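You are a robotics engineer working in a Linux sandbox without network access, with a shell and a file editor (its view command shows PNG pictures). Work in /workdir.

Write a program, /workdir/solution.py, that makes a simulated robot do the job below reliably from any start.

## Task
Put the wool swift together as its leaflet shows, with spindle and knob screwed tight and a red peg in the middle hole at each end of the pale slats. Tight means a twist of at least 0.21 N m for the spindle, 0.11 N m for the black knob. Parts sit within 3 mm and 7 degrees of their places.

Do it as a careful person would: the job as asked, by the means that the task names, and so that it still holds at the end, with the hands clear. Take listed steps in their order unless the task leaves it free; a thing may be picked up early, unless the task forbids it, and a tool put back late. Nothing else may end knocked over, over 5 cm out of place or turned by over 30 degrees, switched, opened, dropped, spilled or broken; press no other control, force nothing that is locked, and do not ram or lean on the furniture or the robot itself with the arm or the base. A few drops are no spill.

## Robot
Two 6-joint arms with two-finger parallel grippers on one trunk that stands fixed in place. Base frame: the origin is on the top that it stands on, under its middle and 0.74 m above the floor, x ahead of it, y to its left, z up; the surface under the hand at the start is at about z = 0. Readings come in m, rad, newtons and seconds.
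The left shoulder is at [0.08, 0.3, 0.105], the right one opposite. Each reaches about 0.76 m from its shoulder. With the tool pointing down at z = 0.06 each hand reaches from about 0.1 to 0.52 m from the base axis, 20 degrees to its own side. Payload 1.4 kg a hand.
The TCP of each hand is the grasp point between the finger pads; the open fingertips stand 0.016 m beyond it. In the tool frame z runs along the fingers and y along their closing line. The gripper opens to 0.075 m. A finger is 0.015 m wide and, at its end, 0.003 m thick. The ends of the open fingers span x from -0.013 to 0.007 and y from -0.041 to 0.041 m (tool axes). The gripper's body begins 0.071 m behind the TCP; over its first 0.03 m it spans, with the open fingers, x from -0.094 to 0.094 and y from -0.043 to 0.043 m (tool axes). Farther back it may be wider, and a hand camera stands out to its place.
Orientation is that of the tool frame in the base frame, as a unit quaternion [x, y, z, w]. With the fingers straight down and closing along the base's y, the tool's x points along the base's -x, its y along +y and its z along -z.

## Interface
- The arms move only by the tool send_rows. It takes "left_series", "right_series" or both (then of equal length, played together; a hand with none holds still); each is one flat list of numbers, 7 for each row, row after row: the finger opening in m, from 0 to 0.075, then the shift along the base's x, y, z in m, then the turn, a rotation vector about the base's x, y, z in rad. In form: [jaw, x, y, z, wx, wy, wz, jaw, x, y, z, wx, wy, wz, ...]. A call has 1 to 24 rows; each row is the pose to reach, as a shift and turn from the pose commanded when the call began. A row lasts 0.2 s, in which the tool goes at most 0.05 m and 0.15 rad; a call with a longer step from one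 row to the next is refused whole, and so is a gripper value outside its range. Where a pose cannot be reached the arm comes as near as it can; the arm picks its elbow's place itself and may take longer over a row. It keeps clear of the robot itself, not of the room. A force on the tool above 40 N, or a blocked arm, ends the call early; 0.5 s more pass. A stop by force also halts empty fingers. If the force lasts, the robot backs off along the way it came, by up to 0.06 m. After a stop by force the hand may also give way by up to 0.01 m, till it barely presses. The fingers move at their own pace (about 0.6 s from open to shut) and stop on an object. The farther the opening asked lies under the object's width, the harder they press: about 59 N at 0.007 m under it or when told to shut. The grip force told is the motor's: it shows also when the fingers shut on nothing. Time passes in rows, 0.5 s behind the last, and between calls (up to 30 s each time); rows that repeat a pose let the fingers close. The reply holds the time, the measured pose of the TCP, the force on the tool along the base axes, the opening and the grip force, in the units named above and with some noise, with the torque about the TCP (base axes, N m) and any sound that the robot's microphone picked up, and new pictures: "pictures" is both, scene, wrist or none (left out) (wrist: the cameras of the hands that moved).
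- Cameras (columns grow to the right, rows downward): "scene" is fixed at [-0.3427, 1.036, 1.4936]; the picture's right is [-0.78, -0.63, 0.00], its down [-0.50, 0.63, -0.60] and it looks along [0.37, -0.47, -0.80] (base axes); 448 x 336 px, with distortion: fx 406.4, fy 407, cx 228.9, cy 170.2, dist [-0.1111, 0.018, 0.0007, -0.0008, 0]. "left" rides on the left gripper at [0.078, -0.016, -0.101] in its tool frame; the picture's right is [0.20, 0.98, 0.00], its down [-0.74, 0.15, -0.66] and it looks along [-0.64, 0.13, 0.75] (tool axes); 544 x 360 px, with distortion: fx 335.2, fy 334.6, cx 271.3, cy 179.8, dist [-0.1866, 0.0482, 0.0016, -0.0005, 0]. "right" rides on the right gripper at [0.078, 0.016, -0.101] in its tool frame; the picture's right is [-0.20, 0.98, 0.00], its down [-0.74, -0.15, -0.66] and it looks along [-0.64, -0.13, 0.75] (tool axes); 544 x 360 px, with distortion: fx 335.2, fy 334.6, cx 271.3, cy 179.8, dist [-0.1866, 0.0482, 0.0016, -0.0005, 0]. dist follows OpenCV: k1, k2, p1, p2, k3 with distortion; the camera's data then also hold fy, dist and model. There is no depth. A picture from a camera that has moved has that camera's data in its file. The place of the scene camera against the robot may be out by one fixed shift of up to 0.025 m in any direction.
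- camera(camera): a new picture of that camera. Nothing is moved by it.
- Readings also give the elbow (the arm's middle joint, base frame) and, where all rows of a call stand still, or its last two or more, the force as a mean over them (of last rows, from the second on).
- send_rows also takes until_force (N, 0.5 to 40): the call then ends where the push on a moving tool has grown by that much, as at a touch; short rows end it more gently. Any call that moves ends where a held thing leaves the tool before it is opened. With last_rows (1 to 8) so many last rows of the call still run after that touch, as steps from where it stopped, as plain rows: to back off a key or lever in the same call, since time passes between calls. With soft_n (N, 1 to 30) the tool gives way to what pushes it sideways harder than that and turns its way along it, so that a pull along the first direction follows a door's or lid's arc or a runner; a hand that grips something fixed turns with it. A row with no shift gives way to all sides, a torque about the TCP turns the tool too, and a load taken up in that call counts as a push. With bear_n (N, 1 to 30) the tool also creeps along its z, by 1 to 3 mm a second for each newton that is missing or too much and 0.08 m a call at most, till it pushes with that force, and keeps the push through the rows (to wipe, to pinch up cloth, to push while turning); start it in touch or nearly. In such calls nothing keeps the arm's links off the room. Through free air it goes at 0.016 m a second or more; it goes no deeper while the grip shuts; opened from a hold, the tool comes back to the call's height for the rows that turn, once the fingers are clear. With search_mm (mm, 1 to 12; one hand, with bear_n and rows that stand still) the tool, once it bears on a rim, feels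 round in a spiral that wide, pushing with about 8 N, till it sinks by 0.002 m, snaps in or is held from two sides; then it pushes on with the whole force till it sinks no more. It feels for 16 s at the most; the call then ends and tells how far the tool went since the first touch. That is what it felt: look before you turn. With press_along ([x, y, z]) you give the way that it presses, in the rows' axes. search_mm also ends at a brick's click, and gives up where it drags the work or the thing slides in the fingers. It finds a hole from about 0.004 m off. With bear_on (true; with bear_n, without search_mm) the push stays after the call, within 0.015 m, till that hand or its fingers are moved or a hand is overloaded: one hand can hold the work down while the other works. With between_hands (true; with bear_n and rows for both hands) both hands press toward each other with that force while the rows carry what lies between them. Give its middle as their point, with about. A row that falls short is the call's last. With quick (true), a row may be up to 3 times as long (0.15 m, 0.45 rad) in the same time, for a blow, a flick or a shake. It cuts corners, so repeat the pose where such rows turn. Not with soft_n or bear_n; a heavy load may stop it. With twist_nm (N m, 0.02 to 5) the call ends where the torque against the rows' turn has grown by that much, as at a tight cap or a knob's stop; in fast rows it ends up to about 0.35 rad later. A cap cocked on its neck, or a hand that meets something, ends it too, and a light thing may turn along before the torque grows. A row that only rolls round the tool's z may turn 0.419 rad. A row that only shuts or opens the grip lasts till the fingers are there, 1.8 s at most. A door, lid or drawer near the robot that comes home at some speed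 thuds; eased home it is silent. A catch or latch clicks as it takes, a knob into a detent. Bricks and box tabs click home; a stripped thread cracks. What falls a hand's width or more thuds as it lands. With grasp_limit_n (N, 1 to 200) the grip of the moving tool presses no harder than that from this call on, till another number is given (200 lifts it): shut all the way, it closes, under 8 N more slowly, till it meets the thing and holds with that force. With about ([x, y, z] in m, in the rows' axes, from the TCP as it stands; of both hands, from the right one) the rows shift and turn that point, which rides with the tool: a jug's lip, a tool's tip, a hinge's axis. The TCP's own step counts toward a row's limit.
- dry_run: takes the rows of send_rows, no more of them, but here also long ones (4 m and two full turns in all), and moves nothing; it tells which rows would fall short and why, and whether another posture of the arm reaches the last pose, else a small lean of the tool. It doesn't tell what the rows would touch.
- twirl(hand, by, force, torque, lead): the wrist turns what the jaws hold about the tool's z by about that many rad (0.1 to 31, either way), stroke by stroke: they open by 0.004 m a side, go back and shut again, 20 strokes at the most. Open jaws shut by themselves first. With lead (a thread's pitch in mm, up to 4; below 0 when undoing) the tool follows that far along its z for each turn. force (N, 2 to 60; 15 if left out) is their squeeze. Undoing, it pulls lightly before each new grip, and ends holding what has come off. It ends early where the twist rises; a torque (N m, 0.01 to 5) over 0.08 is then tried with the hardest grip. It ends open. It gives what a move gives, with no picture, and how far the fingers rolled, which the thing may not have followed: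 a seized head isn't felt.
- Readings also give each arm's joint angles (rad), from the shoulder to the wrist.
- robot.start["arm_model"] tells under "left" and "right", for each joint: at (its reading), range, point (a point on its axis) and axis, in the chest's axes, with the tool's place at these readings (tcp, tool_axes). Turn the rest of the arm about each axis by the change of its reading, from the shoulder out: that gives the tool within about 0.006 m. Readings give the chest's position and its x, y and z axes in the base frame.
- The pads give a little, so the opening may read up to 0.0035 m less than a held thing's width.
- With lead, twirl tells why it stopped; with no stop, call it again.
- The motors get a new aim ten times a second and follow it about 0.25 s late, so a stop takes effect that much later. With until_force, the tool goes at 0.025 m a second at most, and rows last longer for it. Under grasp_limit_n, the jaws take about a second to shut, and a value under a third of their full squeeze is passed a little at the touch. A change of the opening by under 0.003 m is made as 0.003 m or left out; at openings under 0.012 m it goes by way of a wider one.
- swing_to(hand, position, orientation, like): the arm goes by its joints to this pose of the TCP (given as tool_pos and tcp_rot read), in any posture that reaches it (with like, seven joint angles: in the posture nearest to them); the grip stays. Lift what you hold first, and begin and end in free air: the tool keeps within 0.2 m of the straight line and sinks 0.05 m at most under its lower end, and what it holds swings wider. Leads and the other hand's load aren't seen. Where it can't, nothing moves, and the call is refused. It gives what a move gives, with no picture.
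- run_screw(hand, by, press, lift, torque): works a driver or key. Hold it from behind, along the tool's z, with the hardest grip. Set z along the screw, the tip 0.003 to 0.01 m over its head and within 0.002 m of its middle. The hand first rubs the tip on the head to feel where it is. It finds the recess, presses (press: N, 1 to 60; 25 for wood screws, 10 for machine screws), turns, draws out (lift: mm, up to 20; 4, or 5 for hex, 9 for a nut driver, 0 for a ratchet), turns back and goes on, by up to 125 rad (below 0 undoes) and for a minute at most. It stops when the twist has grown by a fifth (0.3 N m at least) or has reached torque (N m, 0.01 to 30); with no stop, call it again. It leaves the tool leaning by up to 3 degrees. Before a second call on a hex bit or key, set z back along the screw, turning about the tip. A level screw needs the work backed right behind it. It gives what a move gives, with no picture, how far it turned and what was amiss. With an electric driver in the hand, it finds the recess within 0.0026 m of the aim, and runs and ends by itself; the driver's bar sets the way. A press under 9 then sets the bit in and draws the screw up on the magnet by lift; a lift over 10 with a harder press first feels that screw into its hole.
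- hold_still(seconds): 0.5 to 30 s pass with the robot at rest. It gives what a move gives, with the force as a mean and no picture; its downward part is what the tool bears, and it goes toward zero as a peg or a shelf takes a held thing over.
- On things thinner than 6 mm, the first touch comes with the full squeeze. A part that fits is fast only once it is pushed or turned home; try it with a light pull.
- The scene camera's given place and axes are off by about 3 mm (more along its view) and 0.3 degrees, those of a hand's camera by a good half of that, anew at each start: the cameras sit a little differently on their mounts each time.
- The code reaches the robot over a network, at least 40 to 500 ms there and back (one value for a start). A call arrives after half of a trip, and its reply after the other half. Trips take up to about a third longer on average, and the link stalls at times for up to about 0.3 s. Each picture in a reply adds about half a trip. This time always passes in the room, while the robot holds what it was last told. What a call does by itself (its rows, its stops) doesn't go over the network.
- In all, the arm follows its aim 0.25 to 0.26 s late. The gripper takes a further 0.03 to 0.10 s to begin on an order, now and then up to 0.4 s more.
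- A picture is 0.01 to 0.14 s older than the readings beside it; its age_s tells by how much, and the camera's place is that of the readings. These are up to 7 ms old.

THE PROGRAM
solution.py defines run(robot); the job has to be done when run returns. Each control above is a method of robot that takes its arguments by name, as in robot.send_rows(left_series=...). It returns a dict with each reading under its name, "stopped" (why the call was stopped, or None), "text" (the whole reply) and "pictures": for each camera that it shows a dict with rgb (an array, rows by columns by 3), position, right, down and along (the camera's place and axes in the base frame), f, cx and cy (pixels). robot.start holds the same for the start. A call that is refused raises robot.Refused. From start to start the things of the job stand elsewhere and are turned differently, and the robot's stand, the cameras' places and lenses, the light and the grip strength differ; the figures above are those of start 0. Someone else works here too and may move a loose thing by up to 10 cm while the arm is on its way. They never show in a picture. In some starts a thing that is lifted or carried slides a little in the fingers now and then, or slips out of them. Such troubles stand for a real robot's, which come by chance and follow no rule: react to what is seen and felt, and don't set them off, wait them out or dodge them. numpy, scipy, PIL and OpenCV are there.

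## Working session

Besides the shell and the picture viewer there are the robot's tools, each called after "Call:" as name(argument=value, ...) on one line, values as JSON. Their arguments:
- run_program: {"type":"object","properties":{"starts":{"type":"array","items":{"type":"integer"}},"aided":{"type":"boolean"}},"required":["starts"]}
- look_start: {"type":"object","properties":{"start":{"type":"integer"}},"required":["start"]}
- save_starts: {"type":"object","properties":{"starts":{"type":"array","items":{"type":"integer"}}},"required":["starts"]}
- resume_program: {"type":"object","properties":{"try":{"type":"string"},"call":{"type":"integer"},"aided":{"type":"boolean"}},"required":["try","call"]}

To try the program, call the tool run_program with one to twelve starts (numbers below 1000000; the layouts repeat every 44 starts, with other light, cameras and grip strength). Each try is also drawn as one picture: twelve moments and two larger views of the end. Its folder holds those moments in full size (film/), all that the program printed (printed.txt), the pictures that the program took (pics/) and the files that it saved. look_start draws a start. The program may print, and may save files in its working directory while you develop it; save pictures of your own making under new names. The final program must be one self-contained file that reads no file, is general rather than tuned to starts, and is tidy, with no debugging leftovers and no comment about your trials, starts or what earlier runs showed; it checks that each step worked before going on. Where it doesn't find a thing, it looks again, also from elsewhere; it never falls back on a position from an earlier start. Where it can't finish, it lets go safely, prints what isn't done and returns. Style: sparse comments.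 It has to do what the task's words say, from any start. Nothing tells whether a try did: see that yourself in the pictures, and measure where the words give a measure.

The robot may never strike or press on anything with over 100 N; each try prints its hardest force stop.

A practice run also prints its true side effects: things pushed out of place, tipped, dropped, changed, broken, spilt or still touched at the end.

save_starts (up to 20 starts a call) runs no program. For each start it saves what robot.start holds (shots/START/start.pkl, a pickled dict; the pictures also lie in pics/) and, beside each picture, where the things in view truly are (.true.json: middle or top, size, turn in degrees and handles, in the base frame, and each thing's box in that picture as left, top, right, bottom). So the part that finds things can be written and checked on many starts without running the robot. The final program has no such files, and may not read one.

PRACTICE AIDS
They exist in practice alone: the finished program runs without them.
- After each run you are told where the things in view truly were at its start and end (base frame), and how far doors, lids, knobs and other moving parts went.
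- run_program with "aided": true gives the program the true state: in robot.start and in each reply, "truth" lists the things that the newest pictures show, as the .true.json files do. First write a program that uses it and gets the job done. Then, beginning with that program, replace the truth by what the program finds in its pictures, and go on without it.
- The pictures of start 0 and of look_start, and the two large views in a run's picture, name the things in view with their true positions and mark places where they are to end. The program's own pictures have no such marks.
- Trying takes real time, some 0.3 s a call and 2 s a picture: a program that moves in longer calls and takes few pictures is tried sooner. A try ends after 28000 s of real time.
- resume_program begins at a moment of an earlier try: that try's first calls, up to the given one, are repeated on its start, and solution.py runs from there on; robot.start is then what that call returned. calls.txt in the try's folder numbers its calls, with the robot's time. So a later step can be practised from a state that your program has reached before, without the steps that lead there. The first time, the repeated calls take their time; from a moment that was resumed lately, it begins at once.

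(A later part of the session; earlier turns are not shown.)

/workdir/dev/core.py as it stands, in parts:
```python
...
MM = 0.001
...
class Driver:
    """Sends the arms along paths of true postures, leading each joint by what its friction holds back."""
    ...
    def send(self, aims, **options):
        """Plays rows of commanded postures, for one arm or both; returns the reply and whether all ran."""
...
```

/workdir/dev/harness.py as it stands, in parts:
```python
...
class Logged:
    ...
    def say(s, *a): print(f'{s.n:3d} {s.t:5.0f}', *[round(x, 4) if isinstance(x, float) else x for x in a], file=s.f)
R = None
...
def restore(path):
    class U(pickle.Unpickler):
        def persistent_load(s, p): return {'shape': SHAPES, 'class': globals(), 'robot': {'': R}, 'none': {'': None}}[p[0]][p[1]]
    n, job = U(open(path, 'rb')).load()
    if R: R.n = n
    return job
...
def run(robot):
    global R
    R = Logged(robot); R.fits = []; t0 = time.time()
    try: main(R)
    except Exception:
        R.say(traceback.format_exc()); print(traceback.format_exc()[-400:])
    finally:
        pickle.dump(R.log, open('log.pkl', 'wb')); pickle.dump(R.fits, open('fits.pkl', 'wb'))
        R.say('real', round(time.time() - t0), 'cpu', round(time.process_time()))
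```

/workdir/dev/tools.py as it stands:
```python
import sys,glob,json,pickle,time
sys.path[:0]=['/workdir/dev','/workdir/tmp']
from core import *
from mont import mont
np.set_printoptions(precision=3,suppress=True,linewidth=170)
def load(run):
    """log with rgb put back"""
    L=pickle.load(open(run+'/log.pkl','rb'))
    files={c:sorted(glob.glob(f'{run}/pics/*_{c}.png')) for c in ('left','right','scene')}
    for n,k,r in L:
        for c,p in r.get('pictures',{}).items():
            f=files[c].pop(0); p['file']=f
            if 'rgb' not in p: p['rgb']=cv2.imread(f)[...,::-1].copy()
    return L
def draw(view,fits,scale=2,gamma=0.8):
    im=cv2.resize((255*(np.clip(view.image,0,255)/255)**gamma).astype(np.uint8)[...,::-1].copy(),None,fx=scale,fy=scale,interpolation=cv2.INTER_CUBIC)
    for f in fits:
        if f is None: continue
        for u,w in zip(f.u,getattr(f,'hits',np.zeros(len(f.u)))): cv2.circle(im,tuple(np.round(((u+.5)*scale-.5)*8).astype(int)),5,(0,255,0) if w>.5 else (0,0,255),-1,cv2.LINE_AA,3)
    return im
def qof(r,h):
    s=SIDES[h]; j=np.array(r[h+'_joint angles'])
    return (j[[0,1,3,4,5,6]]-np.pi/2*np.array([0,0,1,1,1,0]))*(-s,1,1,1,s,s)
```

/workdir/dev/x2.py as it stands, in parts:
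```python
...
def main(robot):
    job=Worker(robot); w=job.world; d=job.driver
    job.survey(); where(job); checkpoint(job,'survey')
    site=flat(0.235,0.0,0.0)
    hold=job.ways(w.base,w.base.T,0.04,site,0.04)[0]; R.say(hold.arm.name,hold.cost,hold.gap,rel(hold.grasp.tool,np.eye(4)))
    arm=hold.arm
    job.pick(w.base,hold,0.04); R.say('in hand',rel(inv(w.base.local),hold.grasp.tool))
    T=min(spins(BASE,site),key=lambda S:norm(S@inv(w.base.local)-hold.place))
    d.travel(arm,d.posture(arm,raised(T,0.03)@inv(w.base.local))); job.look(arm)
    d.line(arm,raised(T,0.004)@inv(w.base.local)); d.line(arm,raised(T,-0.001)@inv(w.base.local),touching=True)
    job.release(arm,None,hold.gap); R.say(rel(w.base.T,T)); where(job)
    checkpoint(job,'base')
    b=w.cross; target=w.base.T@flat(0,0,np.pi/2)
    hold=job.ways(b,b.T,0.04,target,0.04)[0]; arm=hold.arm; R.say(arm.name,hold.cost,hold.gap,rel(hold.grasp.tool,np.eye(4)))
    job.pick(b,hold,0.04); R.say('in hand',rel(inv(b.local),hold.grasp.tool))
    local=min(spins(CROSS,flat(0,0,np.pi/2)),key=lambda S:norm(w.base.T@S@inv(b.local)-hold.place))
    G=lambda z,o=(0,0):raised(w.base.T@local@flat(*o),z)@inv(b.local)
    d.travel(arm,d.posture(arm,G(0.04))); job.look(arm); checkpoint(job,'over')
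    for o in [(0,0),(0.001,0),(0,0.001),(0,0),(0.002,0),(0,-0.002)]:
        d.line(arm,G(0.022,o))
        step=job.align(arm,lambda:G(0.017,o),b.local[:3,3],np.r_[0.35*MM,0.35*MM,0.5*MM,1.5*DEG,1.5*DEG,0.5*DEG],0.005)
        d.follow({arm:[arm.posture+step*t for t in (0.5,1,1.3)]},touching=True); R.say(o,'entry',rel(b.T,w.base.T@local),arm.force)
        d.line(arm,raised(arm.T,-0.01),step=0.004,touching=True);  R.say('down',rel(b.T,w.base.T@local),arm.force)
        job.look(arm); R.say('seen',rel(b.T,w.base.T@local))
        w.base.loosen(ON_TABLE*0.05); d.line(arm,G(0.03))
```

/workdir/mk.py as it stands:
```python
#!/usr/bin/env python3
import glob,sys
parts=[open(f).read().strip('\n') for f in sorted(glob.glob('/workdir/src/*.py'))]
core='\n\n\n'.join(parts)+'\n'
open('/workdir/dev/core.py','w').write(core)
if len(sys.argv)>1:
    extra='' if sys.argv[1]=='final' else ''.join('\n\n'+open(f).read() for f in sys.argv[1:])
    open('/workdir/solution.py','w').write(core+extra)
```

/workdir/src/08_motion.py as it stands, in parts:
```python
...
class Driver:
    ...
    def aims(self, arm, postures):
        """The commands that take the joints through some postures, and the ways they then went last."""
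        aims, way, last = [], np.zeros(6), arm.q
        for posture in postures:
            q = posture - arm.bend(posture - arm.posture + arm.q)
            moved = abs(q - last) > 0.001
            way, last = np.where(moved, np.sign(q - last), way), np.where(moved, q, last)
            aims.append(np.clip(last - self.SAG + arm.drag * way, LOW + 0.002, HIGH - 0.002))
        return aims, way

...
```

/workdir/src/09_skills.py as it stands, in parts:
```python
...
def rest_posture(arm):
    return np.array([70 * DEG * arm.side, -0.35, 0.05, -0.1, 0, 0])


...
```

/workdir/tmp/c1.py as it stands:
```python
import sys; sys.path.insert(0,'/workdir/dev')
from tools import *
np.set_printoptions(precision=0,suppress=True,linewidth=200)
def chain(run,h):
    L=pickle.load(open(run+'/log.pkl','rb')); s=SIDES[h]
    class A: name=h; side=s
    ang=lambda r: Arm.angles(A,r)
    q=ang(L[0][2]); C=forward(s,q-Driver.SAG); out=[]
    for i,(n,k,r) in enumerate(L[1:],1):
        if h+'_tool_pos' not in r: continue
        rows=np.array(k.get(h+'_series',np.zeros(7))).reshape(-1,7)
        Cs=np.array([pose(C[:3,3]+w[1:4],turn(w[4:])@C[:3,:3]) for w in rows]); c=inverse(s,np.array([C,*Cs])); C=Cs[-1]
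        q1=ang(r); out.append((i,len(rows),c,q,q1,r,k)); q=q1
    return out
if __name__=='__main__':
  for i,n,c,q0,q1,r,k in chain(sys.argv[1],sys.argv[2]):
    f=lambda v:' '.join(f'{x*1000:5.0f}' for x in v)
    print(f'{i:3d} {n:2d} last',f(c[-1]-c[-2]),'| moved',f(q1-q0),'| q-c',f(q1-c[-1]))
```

```bash
cd /workdir && sed -i 's/LOW + 0.002, HIGH - 0.002/LOW + 0.03, HIGH - 0.03/' src/08_motion.py && sed -i 's/\[70 \* DEG \* arm.side, -0.35, 0.05, -0.1, 0, 0\]/[70 * DEG * arm.side, -0.35, 0.05, -0.25, 0, 0]/' src/09_skills.py && sed -i 's/print(traceback.format_exc()\[-400:\])/print(traceback.format_exc().splitlines()[-1][:200])/; s/R.say(traceback.format_exc());/R.say(" | ".join(f"{f.name}:{f.lineno}" for f in traceback.extract_tb(sys.exc_info()[2])), traceback.format_exc().splitlines()[-1]);/' dev/harness.py && sed -i "s#job=Worker(robot); w=job.world; d=job.driver#job=restore('/workdir/runs/012_start3/ck_survey.pkl'); w=job.world; d=job.driver#; /job.survey()/d" dev/x2.py && ./mk.py dev/harness.py dev/x2.py; tail -3 runs/012_start3/calls.txt | cut -c1-200
```

```text
20 35.8 s camera
21 36.5 s camera
22 53.8 s send_rows
```

Call:
resume_program(try="012_start3", call=21)

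```text
start 3: the program ran to its end; ended at 195 s after 112 calls; force stops 0; side effects: swift foot is still touched; picture: runs/013_start3/film.png
truly, at the start (base frame, m): threaded base slat middle [0.387, 0.028, 0.009], turned 30.0 degrees; dark cross slat middle [0.335, 0.175, 0.009], turned 177.0 degrees; pale swift slat middle [0.381, 0.313, 0.009], turned 178.0 degrees; pale swift slat middle [0.283, 0.413, 0.009], turned -167.0 degrees; red peg middle [0.411, -0.261, 0.065], turned 90.0 degrees; red peg middle [0.468, -0.262, 0.065], turned 88.0 degrees; red peg middle [0.409, -0.321, 0.065], turned 88.0 degrees; red peg middle [0.466, -0.322, 0.065], turned 88.0 degrees; bearing disc middle [0.352, -0.452, 0.005], turned -68.0 degrees; bearing disc middle [0.498, -0.13, 0.005], turned 100.0 degrees; spindle middle [0.297, -0.28, 0.016], turned -179.0 degrees; black knob middle [0.216, -0.306, 0.014], turned 119.0 degrees; peg block middle [0.409, -0.291, 0.013], turned -92.0 degrees; wool swift leaflet middle [0.643, -0.016, 0.133], turned -88.0 degrees; turned column middle [0.463, -0.62, 0.04], turned 90.0 degrees
truly, at the end (base frame, m): threaded base slat middle [0.236, 0.002, 0.009], turned 0.0 degrees; dark cross slat middle [0.241, 0.003, 0.038], turned 90.0 degrees; pale swift slat middle [0.381, 0.313, 0.009], turned 178.0 degrees; pale swift slat middle [0.283, 0.413, 0.009], turned -167.0 degrees; red peg middle [0.411, -0.261, 0.065], turned 90.0 degrees; red peg middle [0.468, -0.262, 0.065], turned 88.0 degrees; red peg middle [0.409, -0.321, 0.065], turned 88.0 degrees; red peg middle [0.466, -0.322, 0.065], turned 88.0 degrees; bearing disc middle [0.352, -0.452, 0.005], turned -68.0 degrees; bearing disc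 middle [0.498, -0.13, 0.005], turned 100.0 degrees; spindle middle [0.297, -0.28, 0.016], turned -179.0 degrees; black knob middle [0.216, -0.306, 0.014], turned 119.0 degrees; yellow cotton reel middle [0.288, -0.525, 0.023], turned 90.0 degrees; red cotton reel middle [0.278, -0.6, 0.023], turned 90.0 degrees; peg block middle [0.409, -0.291, 0.013], turned -92.0 degrees; blue cotton reel middle [0.283, -0.675, 0.023], turned 90.0 degrees
```

```bash
cd /workdir && ./dbg 0
```

```text
/workdir/runs/013_start3
 21 36 left 0.9777 0.054 [ 28.52 0. 19.59 0. 157.08 0. ]
 24 45 v1 l bas:170,0.91,1.0,1 cro:145,0.97,0.8,1 !lea:43,0.76,0.4,1
 26 48 v2 l bas:164,0.86,1.0,1 cro:90,0.98,0.7,1 !lea:30,0.75,0.3,0
 27 50 settle [2.81 2.15 0.43]
 28 51 settle [ 2.06 2.55 -0.47]
 29 52 settle [-0.35 -0.93 0.68]
 30 54 grip 0.0337 55.0 0.034
 32 56 v3 l bas:150,0.92,1.0,0 cro:137,0.99,0.7,2 !lea:25,0.72,0.3,0
 32 56 in hand [ 0.27 -0.1 -1.32 -0.26 0.17 0.09]
 34 60 v4 l bas:151,0.92,1.0,0 !lea:33,0.76,0.2,1
 39 66 v5 l bas:166,0.94,1.0,3 !lea:38,0.74,0.3,0
 39 66 [ 1.06 0.31 -1.18 -0.26 -0.26 -0.28]
 39 66 bas[236,0,-1] cro[335,173,0] low[383,311,0] upp[285,413,0] spi[294,-238,16] kno[214,-309,0] dis[497,-133,0] dis[350,-456,0] peg[407,-323,10] peg[408,-263,10] peg[464,-325,10] peg[465,-265,10] b
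 39 66 CHECKPOINT base 39
 39 66 left 0.2131 0.054 [ 30.91 0. 19.29 0. 168.54 0. ]
 41 70 v6 l low:217,1.00,1.0,1 cro:133,0.97,1.0,3
 43 73 v7 l low:154,1.00,0.9,3 cro:142,0.96,0.9,2 !lea:20,0.60,0.3,1
 44 75 settle [-0.28 0.05 -0.4 ]
 45 76 grip 0.0337 54.4 0.034
 47 78 v8 l low:241,0.98,0.9,1 cro:120,0.99,0.9,1
 47 78 in hand [ 59.8 0. -11.69 -35.51 0.59 -176.37]
 49 84 v9 l bas:143,1.00,0.9,3 cro:121,0.91,1.0,0
 49 84 CHECKPOINT over 49
 51 87 v10 l bas:153,0.99,1.0,0 cro:121,0.96,1.0,0
 51 87 align 0 9.2 [0.89 3.04 1.11] 9 [ 4.73 -0.38 5.42 -0.31 2.44 -3.49]
 52 89 align 1 2.27 [-0.29 -0.6 -0.29] 13 [ 0. 2.83 0. -1.73 -3.44 0. ]
 53 90 align 2 0.88 [ 0.28 -0.01 -0.17] 12 [ 0. 0. -0. -0.11 0.46 -0. ]
 54 92 (0, 0) entry [ 0.88 0.06 15.11 0.77 -0.44 0.04] [ 0.2 2.3 -0.6]
 55 94 down [ 0.05 -0.37 7.83 0.6 -0.1 0.02] [-0.3 0.5 1.5]
 56 94 v11 l bas:155,0.99,1.0,5 cro:121,0.91,1.0,0
 56 94 seen [ 0.5 0.45 7.94 0.52 -0.25 -0.01]
 59 97 v12 l bas:142,1.00,0.9,3 cro:121,0.93,1.0,0
 59 97 align 0 2.82 [-0.87 0.26 0.24] 15 [ -0. 7.96 -11.74 6.21 0. -0. ]
 60 99 align 1 1.36 [-0.02 0.47 0.1 ] 17 [-0. -0. 0. -0. 0. 1.1]
 61 101 align 2 5.85 [ 0.67 -1.65 -1.08] 19 [ 0. -0. 0. -8.16 -0. -2.16]
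 62 102 align 3 7.23 [-1.14 2.13 1.19] 14 [ 0. 0. -0. 10.74 -0.22 0.87]
 63 103 align 4 1.48 [-0.35 0.34 0.13] 17 [ 0. 0. -0. 1.64 -0. -0. ]
 64 105 align 5 2.14 [ 0.46 -0.37 -0.43] 18 [-0. -0. 0. -0. 0. -0.99]
 65 106 align 6 1.84 [ 0.43 -0.25 -0.36] 18 [ 0. 0. 0. -2.24 0. -2.35]
 66 107 align 7 1.68 [ 0.41 -0.18 -0.33] 17 [ 0. -0. 0. -1.76 0. -2.72]
 67 109 align 8 2.17 [-0.46 -0.33 -0.15] 17 [-0. -0. -0. -0. 0. 5.51]
 68 110 align 9 1.76 [ 0.24 -0.36 -0.36] 18 [-0. -0. 0. -0. 0. -0.94]
 70 113 (0.001, 0) entry [ 0.16 -0.44 17.62 0.02 -0.6 -0.2 ] [-1.2 0.3 0.6]
 71 115 down [ 1.28 0.13 9.14 -0.02 -0.56 -0.08] [-0.3 0.3 2. ]
 72 115 v13 l bas:159,1.00,1.0,1 cro:120,0.93,1.0,0
 72 115 seen [ 1.09 0.42 9.26 -0.09 -0.58 -0.19]
 75 118 v14 l bas:134,0.99,1.0,0 cro:120,0.93,1.0,0
 75 118 align 0 5.46 [-0.49 1.78 0.88] 11 [-0. -3.64 10.32 -4.2 1.24 -2.49]
 76 121 align 1 3.99 [-1.14 0.61 0.5 ] 12 [-0. -0. 0. 0.84 0. 9.02]
 77 122 align 2 3.97 [ 0.42 -1.12 -0.76] 15 [ 0. -0. -0. -4.18 -0. -1.68]
 78 123 align 3 7.16 [-0.98 2.17 1.19] 10 [-0. -0. 0. 9.87 0. -1.05]
 79 125 align 4 2.92 [ 0.22 -0.81 -0.55] 15 [ 0. -0. -0. -3.89 -0. -1.88]
 81 126 v15 l bas:141,0.99,1.0,8 cro:121,0.95,1.0,0
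 81 126 align 5 2.68 [0.19 0.96 0.3 ] 11 [-0. -0. -0. 0.4 0.31 -0.68]
 82 128 align 6 1.03 [-0.29 0.2 0.08] 12 [-0. 0. -0. 1.85 -0.74 0. ]
 83 130 (0, 0.001) entry [ 0.64 1.11 16.26 0.1 -0.53 -0.04] [-0.8 2. -1.4]
 84 132 down [ 0.41 0.52 9.23 -0. -0.58 -0.02] [0.6 0.3 1.7]
 85 132 v16 l bas:152,1.00,1.0,0 cro:121,0.92,1.0,0
 85 132 seen [ 0.25 0.43 9.42 -0.07 -0.55 -0.02]
 88 135 v17 l bas:127,1.00,1.0,0 cro:120,0.95,1.0,0
 88 135 align 0 4.11 [-1.14 0.81 0.51] 20 [-2.9 2.72 -9.88 11.4 0. 4.06]
 89 138 align 1 4.13 [ 0.19 -1.16 -0.74] 22 [-0. -6.06 0. -6.13 -2.45 -0. ]
 90 139 align 2 1.87 [-0.35 0.49 0.2 ] 16 [-0. -1.81 -0. 2.41 0. -1.19]
 91 140 align 3 2.5 [-0.45 -0.51 -0.25] 18 [-0. -0. 0. -2.38 -0. 0. ]
 92 142 align 4 1.57 [-0.34 -0.18 -0.13] 18 [ 0. -0. -0. 0. -3.34 -0.36]
 94 143 v18 l bas:138,1.00,1.0,2 cro:120,0.95,1.0,0
 94 143 align 5 2.79 [-0.87 0.22 0.22] 16 [ 0. 0. 0. -0. 0.61 -0. ]
 95 145 align 6 1.52 [-0.41 0.18 0.07] 16 [-0. -0. -0. -0. -0. 3.17]
 96 146 align 7 1.48 [-0.16 0.1 -0.03] 17 [ 0. -0. 0. 0. -0. -3.28]
 97 148 (0, 0) entry [ 0.55 0.06 17.2 -0.07 -1.15 -0.5 ] [ 0.2 0.4 -0.9]
 98 150 down [ 3.25 1.38 10.38 0.07 -1.49 -0.51] [0.8 0.4 6. ]
 99 150 v19 l bas:156,1.00,1.0,0 cro:120,0.94,1.0,0
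 99 150 seen [ 3.11 1.37 10.55 0.04 -1.46 -0.44]
102 154 v20 l bas:140,0.99,1.0,0 cro:120,0.93,1.0,0
102 154 align 0 5.69 [-1.32 1.34 0.93] 10 [-0.93 2.2 1.48 3.25 -2.77 -0. ]
103 156 align 1 5.61 [ 0.98 -1.46 -1.06] 15 [-0. 0. -0. -7.83 1.87 0. ]
104 157 align 2 3.94 [-0.42 1.26 0.63] 10 [-0. 0. -0. 5.54 -0. -0. ]
105 158 align 3 1.65 [-0.38 0.41 0.21] 11 [ 0. -0. 0. 2.14 -0. -0.38]
107 160 v21 l bas:147,0.99,1.0,2 cro:120,0.95,1.0,0
107 160 align 4 2.29 [-0.75 0. 0.13] 11 [-0. -0. -0. -1. -0. 0.08]
108 162 align 5 1.57 [-0.43 0.02 0.04] 12 [-0. -0. 0. -0. 0. 2.83]
109 164 align 6 1.48 [0.28 0.43 0.03] 12 [-0. 0. -0. -0. 2.41 0. ]
111 165 v22 l bas:150,0.97,1.0,6 cro:120,0.95,1.0,0
111 165 align 7 1.93 [-0.43 0.43 0.24] 11 [ 0. -0. 0. 0. -0. -4.13]
112 167 align 8 1.79 [-0.29 0.54 0.25] 11 [ 0. 0. -0. 2.53 -0.92 -0.12]
113 168 align 9 1.24 [-0.05 -0.3 -0.22] 12 [ 0. -0. 0. -1.14 -0. -0. ]
114 170 (0.002, 0) entry [ 0.63 -0.61 17.45 -0.41 -0.29 -0.11] [-0.8 0.6 0.1]
115 172 down [ 1.5 -0.3 9.81 -0.3 -0.44 -0.09] [-1.3 -0.4 4.3]
116 172 v23 l bas:156,0.99,1.0,2 cro:120,0.93,1.0,0
116 172 seen [ 1.39 0.33 10.15 -0.32 -0.43 -0.12]
119 176 v24 l bas:139,0.99,1.0,1 cro:120,0.94,1.0,0
119 176 align 0 9.54 [-2.48 1.92 1.57] 5 [-1.7 7.68 -0.48 7.02 2.07 0.5 ]
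120 178 align 1 2.89 [ 0.65 -0.6 -0.55] 12 [-0. 3.43 0. -5.35 2.99 0. ]
121 179 align 2 2.21 [ 0.1 -0.54 -0.36] 11 [-0. 0. -0. -3.18 -0. 5.34]
122 180 align 3 1.61 [0.01 0.61 0.16] 14 [ 0. -0.02 0. 2.39 -0. -4.21]
124 182 v25 l bas:141,0.92,0.9,0 cro:120,0.94,1.0,0
124 182 align 4 2.23 [ 0.69 0.44 -0.1 ] 14 [ 0. 0. 0. 0.16 -0. -0.47]
125 184 align 5 2.41 [ 0.35 -0.6 -0.48] 14 [-0. 0. 0. -0. 0.28 0. ]
126 185 align 6 2.5 [ 0.7 -0.34 -0.46] 14 [ 0. 0. 0. -3.33 0. -0. ]
127 186 align 7 2.11 [-0. -0.6 -0.38] 13 [ 0. 0. -0. -2.4 -2.85 -0. ]
129 188 v26 l bas:141,0.93,1.0,0 cro:120,0.93,1.0,0
129 188 align 8 0.63 [-0.06 0.18 -0. ] 13 [-0. -0. -0. 0.95 0. -0.66]
130 190 (0, -0.002) entry [ 0.06 -2.11 18.18 -0.21 -0.44 -0.19] [0.2 1.7 0.3]
131 192 down [ 0.44 -1.89 10.09 -0.21 -0.41 -0.14] [ 0. -0.7 2.2]
132 192 v27 l bas:156,0.94,1.0,1 cro:120,0.94,1.0,0
132 192 seen [ 0.55 -1.93 10.09 -0.21 -0.43 -0.21]
133 194 real 268 cpu 6
```

```bash
cd /workdir && cat > dev/x3.py <<'E'
def main(robot):
    job=restore('/workdir/runs/013_start3/ck_over.pkl'); w=job.world; d=job.driver; arm=w.arms[0]
    c0=arm.aim+np.array([0,-0.05,0,0,0,0]); rng=np.random.default_rng(1)
    V={'A':[-45,-45,0,0,0],'B':[-45,-45,-20,-8,0,0],'C':[-60,-60,-25,0,0,0,0],'D':[35,-28,22,-18,15,-12,9,-6,0],'E':[-45,-45,-24,-18,-12,-6,0,0],'F':[-45,0,0]}
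    for k,v in V.items():
        M=[];N=[]
        for i in range(8):
            c=c0+rng.normal(0,0.006,6); d.send({arm:[c+x*MM for x in v]}); M.append(arm.q-c); q=arm.q
            if i<3: d.send({arm:[c-Driver.DRAG*(k!='D')]*4}); N.append(arm.q-q)
        M=np.array(M)*1000; R.say(k,'mean',M.mean(0).round(1),'sd',M.std(0,ddof=1).round(1),'creep',(np.mean(N,0)*1000).round(1))
E
./mk.py dev/harness.py dev/x3.py
```

```text
(no output)
```

Call:
resume_program(try="013_start3", call=49)

```text
start 3: the program ran to its end; ended at 85 s after 1 calls; force stops 0; side effects: swift foot is still touched; picture: runs/014_start3/film.png
truly, at the start (base frame, m): threaded base slat middle [0.387, 0.028, 0.009], turned 30.0 degrees; dark cross slat middle [0.335, 0.175, 0.009], turned 177.0 degrees; pale swift slat middle [0.381, 0.313, 0.009], turned 178.0 degrees; pale swift slat middle [0.283, 0.413, 0.009], turned -167.0 degrees; red peg middle [0.411, -0.261, 0.065], turned 90.0 degrees; red peg middle [0.468, -0.262, 0.065], turned 88.0 degrees; red peg middle [0.409, -0.321, 0.065], turned 88.0 degrees; red peg middle [0.466, -0.322, 0.065], turned 88.0 degrees; bearing disc middle [0.352, -0.452, 0.005], turned -68.0 degrees; bearing disc middle [0.498, -0.13, 0.005], turned 100.0 degrees; spindle middle [0.297, -0.28, 0.016], turned -179.0 degrees; black knob middle [0.216, -0.306, 0.014], turned 119.0 degrees; peg block middle [0.409, -0.291, 0.013], turned -92.0 degrees; wool swift leaflet middle [0.643, -0.016, 0.133], turned -88.0 degrees; turned column middle [0.463, -0.62, 0.04], turned 90.0 degrees
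truly, at the end (base frame, m): threaded base slat middle [0.235, 0.002, 0.009], turned 0.0 degrees; dark cross slat middle [0.238, 0.001, 0.049], turned 90.0 degrees; pale swift slat middle [0.381, 0.313, 0.009], turned 178.0 degrees; pale swift slat middle [0.283, 0.413, 0.009], turned -167.0 degrees; red peg middle [0.411, -0.261, 0.065], turned 90.0 degrees; red peg middle [0.468, -0.262, 0.065], turned 88.0 degrees; red peg middle [0.409, -0.321, 0.065], turned 88.0 degrees; red peg middle [0.466, -0.322, 0.065], turned 88.0 degrees; bearing disc middle [0.352, -0.452, 0.005], turned -68.0 degrees; bearing disc middle [0.498, -0.13, 0.005], turned 100.0 degrees; spindle middle [0.297, -0.28, 0.016], turned -179.0 degrees; black knob middle [0.216, -0.306, 0.014], turned 119.0 degrees; yellow cotton reel middle [0.288, -0.525, 0.023], turned 90.0 degrees; red cotton reel middle [0.278, -0.6, 0.023], turned 90.0 degrees; peg block middle [0.409, -0.291, 0.013], turned -92.0 degrees; blue cotton reel middle [0.283, -0.675, 0.023], turned 90.0 degrees
<run_path>.Trouble: the robot refused a move: row 1 steps farther than a row can; nothing moved
```

```bash
cd /workdir && ./dbg 0; head -30 runs/013_start3/calls.txt | tail -12; tail -2 runs/013_start3/calls.txt
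```

```text
/workdir/runs/014_start3
 49 85 run:1444 | main:1459 | send:1152 | call:1124 <run_path>.Trouble: the robot refused a move: row 1 steps farther than a row can; nothing moved
 49 85 real 1 cpu 1
19 35.3 s send_rows
20 35.8 s camera
21 36.5 s camera
22 41.1 s send_rows
23 44.7 s send_rows
24 45.1 s camera
25 47.5 s send_rows
26 47.9 s camera
27 49.8 s send_rows
28 51.1 s send_rows
29 52.5 s send_rows
30 54.3 s send_rows
132 192.5 s camera
133 194.3 s send_rows
```

```bash
cd /workdir && sed -i "s/c0=arm.aim+np.array(\[0,-0.05,0,0,0,0\]);/c0=arm.aim+np.array([0,-0.05,0,0,0,0]); d.send({arm:[c0]}); sg=np.array([1,1,1,-1,1,1]);/; s/c+x\*MM for x in v/c+x*MM*sg for x in v/; s/c-Driver.DRAG\*(k/c-Driver.DRAG*sg*(k/" dev/x3.py && ./mk.py dev/harness.py dev/x3.py
```

```text
(no output)
```

Call:
resume_program(try="013_start3", call=49)

```text
start 3: the program ran to its end; ended at 130 s after 24 calls; force stops 0; side effects: swift foot is still touched; picture: runs/015_start3/film.png
truly, at the start (base frame, m): threaded base slat middle [0.387, 0.028, 0.009], turned 30.0 degrees; dark cross slat middle [0.335, 0.175, 0.009], turned 177.0 degrees; pale swift slat middle [0.381, 0.313, 0.009], turned 178.0 degrees; pale swift slat middle [0.283, 0.413, 0.009], turned -167.0 degrees; red peg middle [0.411, -0.261, 0.065], turned 90.0 degrees; red peg middle [0.468, -0.262, 0.065], turned 88.0 degrees; red peg middle [0.409, -0.321, 0.065], turned 88.0 degrees; red peg middle [0.466, -0.322, 0.065], turned 88.0 degrees; bearing disc middle [0.352, -0.452, 0.005], turned -68.0 degrees; bearing disc middle [0.498, -0.13, 0.005], turned 100.0 degrees; spindle middle [0.297, -0.28, 0.016], turned -179.0 degrees; black knob middle [0.216, -0.306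, 0.014], turned 119.0 degrees; peg block middle [0.409, -0.291, 0.013], turned -92.0 degrees; wool swift leaflet middle [0.643, -0.016, 0.133], turned -88.0 degrees; turned column middle [0.463, -0.62, 0.04], turned 90.0 degrees
truly, at the end (base frame, m): threaded base slat middle [0.235, 0.002, 0.009], turned 0.0 degrees; dark cross slat middle [0.236, -0.006, 0.071], turned 87.0 degrees; pale swift slat middle [0.381, 0.313, 0.009], turned 178.0 degrees; pale swift slat middle [0.283, 0.413, 0.009], turned -167.0 degrees; red peg middle [0.411, -0.261, 0.065], turned 90.0 degrees; red peg middle [0.468, -0.262, 0.065], turned 88.0 degrees; red peg middle [0.409, -0.321, 0.065], turned 88.0 degrees; red peg middle [0.466, -0.322, 0.065], turned 88.0 degrees; bearing disc middle [0.352, -0.452, 0.005], turned -68.0 degrees; bearing disc middle [0.498, -0.13, 0.005], turned 100.0 degrees; spindle middle [0.297, -0.28, 0.016], turned -179.0 degrees; black knob middle [0.216, -0.306, 0.014], turned 119.0 degrees; yellow cotton reel middle [0.288, -0.525, 0.023], turned 90.0 degrees; red cotton reel middle [0.278, -0.6, 0.023], turned 90.0 degrees; peg block middle [0.409, -0.291, 0.013], turned -92.0 degrees; blue cotton reel middle [0.283, -0.675, 0.023], turned 90.0 degrees
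<run_path>.Trouble: the robot refused a move: row 1 steps farther than a row can; nothing moved
```

```bash
cd /workdir && ./dbg 0
```

```text
/workdir/runs/015_start3
 61 107 A mean [ -1. -10.5 -9.2 8.8 -8.7 -14.7] sd [1.8 2.5 9.4 5.9 0.7 3. ] creep [-3.1 -0.7 1.4 -0.1 -1.7 -1. ]
 72 129 B mean [ -5.3 -11.8 -9.1 7.3 -9. -13.3] sd [2.4 3.5 5.5 4.5 2. 3.6] creep [-1.9 -0.5 0.1 0.4 -1.6 0.4]
 72 129 run:1444 | main:1459 | send:1152 | call:1124 <run_path>.Trouble: the robot refused a move: row 1 steps farther than a row can; nothing moved
 72 129 real 71 cpu 1
```

```bash
cd /workdir && python tmp/c1.py runs/015_start3 left | cut -c1-170
```

```text
  1  1 last     0   -49    -1     0    -0    -0 | moved     1    -5     1     1    -2    -3 | q-c     1    50     4     1    -2    -3
  2  5 last     0     0     0     0     0     0 | moved    -5   -37   -32    18   -10   -16 | q-c    -6     8   -31    26   -17   -22
  3  4 last     0     0     0     0     0     0 | moved    -3    -1     1    -0    -2    -1 | q-c    -2    21   -16    14    -8   -12
  4  5 last     0     0     0     0     0     0 | moved    -4    -1     6     0    -4     5 | q-c    -7     8   -23    16   -18   -18
  5  4 last     0     0     0     0     0     0 | moved    -4    -0     2    -0    -1    -2 | q-c    -4    21    -7     4    -8    -9
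  6  5 last     0     0     0     0     0     0 | moved     1    -1     7    -3     0    -5 | q-c    -8    11    -9    12   -19   -20
  7  4 last     0     0     0     0     0     0 | moved    -3    -1     1     0    -2    -0 | q-c    -4    24     5    -0    -9    -9
  8  5 last     0     0     0     0     0     0 | moved     5    -5     3    -3     9     8 | q-c    -6     6    -8    14   -19   -20
  9  5 last     0     0     0     0     0     0 | moved    -9    -4   -12     2    -6    -6 | q-c    -3    11   -20    17   -19   -21
 10  5 last     0     0     0     0     0     0 | moved    26     1     1    17     2     3 | q-c    -7     8   -17    19   -19   -21
 11  5 last     0     0     0     0     0     0 | moved   -14    -7    -6   -10   -11   -12 | q-c    -4     4   -27    21   -18   -25
 12  5 last     0     0     0     0     0     0 | moved     3    10    -9     8     7    -2 | q-c    -4    10   -34    29   -19   -28
 13  6 last     0     0     0     0     0     0 | moved    -1     7    14   -19     5     5 | q-c    -9     7   -22    16   -18   -23
 14  4 last     0     0     0     0     0     0 | moved    -2    -1     0     1    -3     2 | q-c    -5    20    -9     5    -9   -10
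 15  6 last     0     0     0     0     0     0 | moved     1    -6     5     5   -12     5 | q-c   -12    11   -21    17   -20   -17
 16  4 last     0     0     0     0     0     0 | moved    -2    -0    -0    -0     0    -1 | q-c    -7    25    -8     4    -9    -7
 17  6 last     0     0     0     0     0     0 | moved     3     4   -12    -6     7    -7 | q-c    -6     7   -22    18   -22   -24
 18  4 last     0     0     0     0     0     0 | moved    -2    -0     0     1    -2     0 | q-c    -1    21    -8     6   -13   -13
 19  6 last     0     0     0     0     0     0 | moved     3     4    -2     7    10     1 | q-c    -6     8   -19    17   -21   -24
 20  6 last     0     0     0     0     0     0 | moved   -11     2     1    14    -5    -5 | q-c   -11    10   -29    26   -16   -22
 21  6 last     0     0     0     0     0     0 | moved     4   -11    10   -14    -9     2 | q-c   -12     6   -22    16   -17   -22
 22  6 last     0     0     0     0     0     0 | moved     6     0     4    -6    13    15 | q-c   -12    -1    -9    11   -17   -17
 23  6 last     0     0     0     0     0     0 | moved     1     6   -11     9     0   -15 | q-c   -11     7   -24    22   -20   -16
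```

```bash
cd /workdir && cat > dev/x3.py <<'E'
def main(robot):
    job=restore('/workdir/runs/013_start3/ck_over.pkl'); w=job.world; d=job.driver; arm=w.arms[0]
    c0=arm.aim+np.array([0,-0.09,0,0,0,0]); d.send({arm:[c0]}); rng=np.random.default_rng(1)
    W=np.array([0,0,0,1,0.8,0.8]); B=np.array([0.6,0,1,0,0,0]); S=np.array([0,1,0,0,0,0])
    V=[('w70',W,[-70,-70,0,0,0]),('w70s',W,[-70,-70,-30,-15,-5,0,0]),('w100',W,[-100,-100,-40,0,0,0,0]),('-w70',-W,[-70,-70,0,0,0]),('b80',B,[-80,-80,-20,0,0]),('b80s',B,[-80,-80,-35,-20,-10,0,0]),('s80',S,[-80,-80,-20,0,0])]
    for k,sg,v in V:
        M=[];N=[]
        for i in range(7):
            c=c0+rng.normal(0,0.005,6)*(sg!=0); q=arm.q; d.send({arm:[c+x*MM*sg for x in v]}); M.append(arm.q-c); N.append(arm.q-q)
        M=np.array(M)*1000; R.say(k,'mean',M.mean(0).round(1),'sd',M.std(0,ddof=1).round(1),'others',(np.sqrt(np.mean(np.square(N[1:]),0))*1000*(sg==0)).round(1))
E
./mk.py dev/harness.py dev/x3.py
```

```text
(no output)
```

Call:
resume_program(try="013_start3", call=49)

```text
start 3: the program ran to its end; ended at 119 s after 17 calls; force stops 0; side effects: swift foot is still touched; picture: runs/016_start3/film.png
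truly, at the start (base frame, m): threaded base slat middle [0.387, 0.028, 0.009], turned 30.0 degrees; dark cross slat middle [0.335, 0.175, 0.009], turned 177.0 degrees; pale swift slat middle [0.381, 0.313, 0.009], turned 178.0 degrees; pale swift slat middle [0.283, 0.413, 0.009], turned -167.0 degrees; red peg middle [0.411, -0.261, 0.065], turned 90.0 degrees; red peg middle [0.468, -0.262, 0.065], turned 88.0 degrees; red peg middle [0.409, -0.321, 0.065], turned 88.0 degrees; red peg middle [0.466, -0.322, 0.065], turned 88.0 degrees; bearing disc middle [0.352, -0.452, 0.005], turned -68.0 degrees; bearing disc middle [0.498, -0.13, 0.005], turned 100.0 degrees; spindle middle [0.297, -0.28, 0.016], turned -179.0 degrees; black knob middle [0.216, -0.306, 0.014], turned 119.0 degrees; peg block middle [0.409, -0.291, 0.013], turned -92.0 degrees; wool swift leaflet middle [0.643, -0.016, 0.133], turned -88.0 degrees; turned column middle [0.463, -0.62, 0.04], turned 90.0 degrees
truly, at the end (base frame, m): threaded base slat middle [0.235, 0.002, 0.009], turned 0.0 degrees; dark cross slat middle [0.239, -0.007, 0.069], turned 88.0 degrees; pale swift slat middle [0.381, 0.313, 0.009], turned 178.0 degrees; pale swift slat middle [0.283, 0.413, 0.009], turned -167.0 degrees; red peg middle [0.411, -0.261, 0.065], turned 90.0 degrees; red peg middle [0.468, -0.262, 0.065], turned 88.0 degrees; red peg middle [0.409, -0.321, 0.065], turned 88.0 degrees; red peg middle [0.466, -0.322, 0.065], turned 88.0 degrees; bearing disc middle [0.352, -0.452, 0.005], turned -68.0 degrees; bearing disc middle [0.498, -0.13, 0.005], turned 100.0 degrees; spindle middle [0.297, -0.28, 0.016], turned -179.0 degrees; black knob middle [0.216, -0.306, 0.014], turned 119.0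 degrees; yellow cotton reel middle [0.288, -0.525, 0.023], turned 90.0 degrees; red cotton reel middle [0.278, -0.6, 0.023], turned 90.0 degrees; peg block middle [0.409, -0.291, 0.013], turned -92.0 degrees; blue cotton reel middle [0.283, -0.675, 0.023], turned 90.0 degrees
<run_path>.Trouble: the robot refused a move: row 1 steps farther than a row can; nothing moved
```

```bash
cd /workdir && ./dbg 0
```

```text
/workdir/runs/016_start3
 57 100 w70 mean [ 6.1 21.5 7.4 -14.1 -8.5 -15.7] sd [1.1 1. 0.3 5.2 1. 2.8] others [0.8 0.6 0.2 0. 0. 0. ]
 64 116 w70s mean [ 4.5 19.5 6.5 -13. -9.9 -14.9] sd [0.5 0.5 0.8 2.4 1.3 1.9] others [0.5 0.8 0.6 0. 0. 0. ]
 65 119 run:1444 | main:1460 | send:1152 | call:1124 <run_path>.Trouble: the robot refused a move: row 1 steps farther than a row can; nothing moved
 65 119 real 46 cpu 0
```

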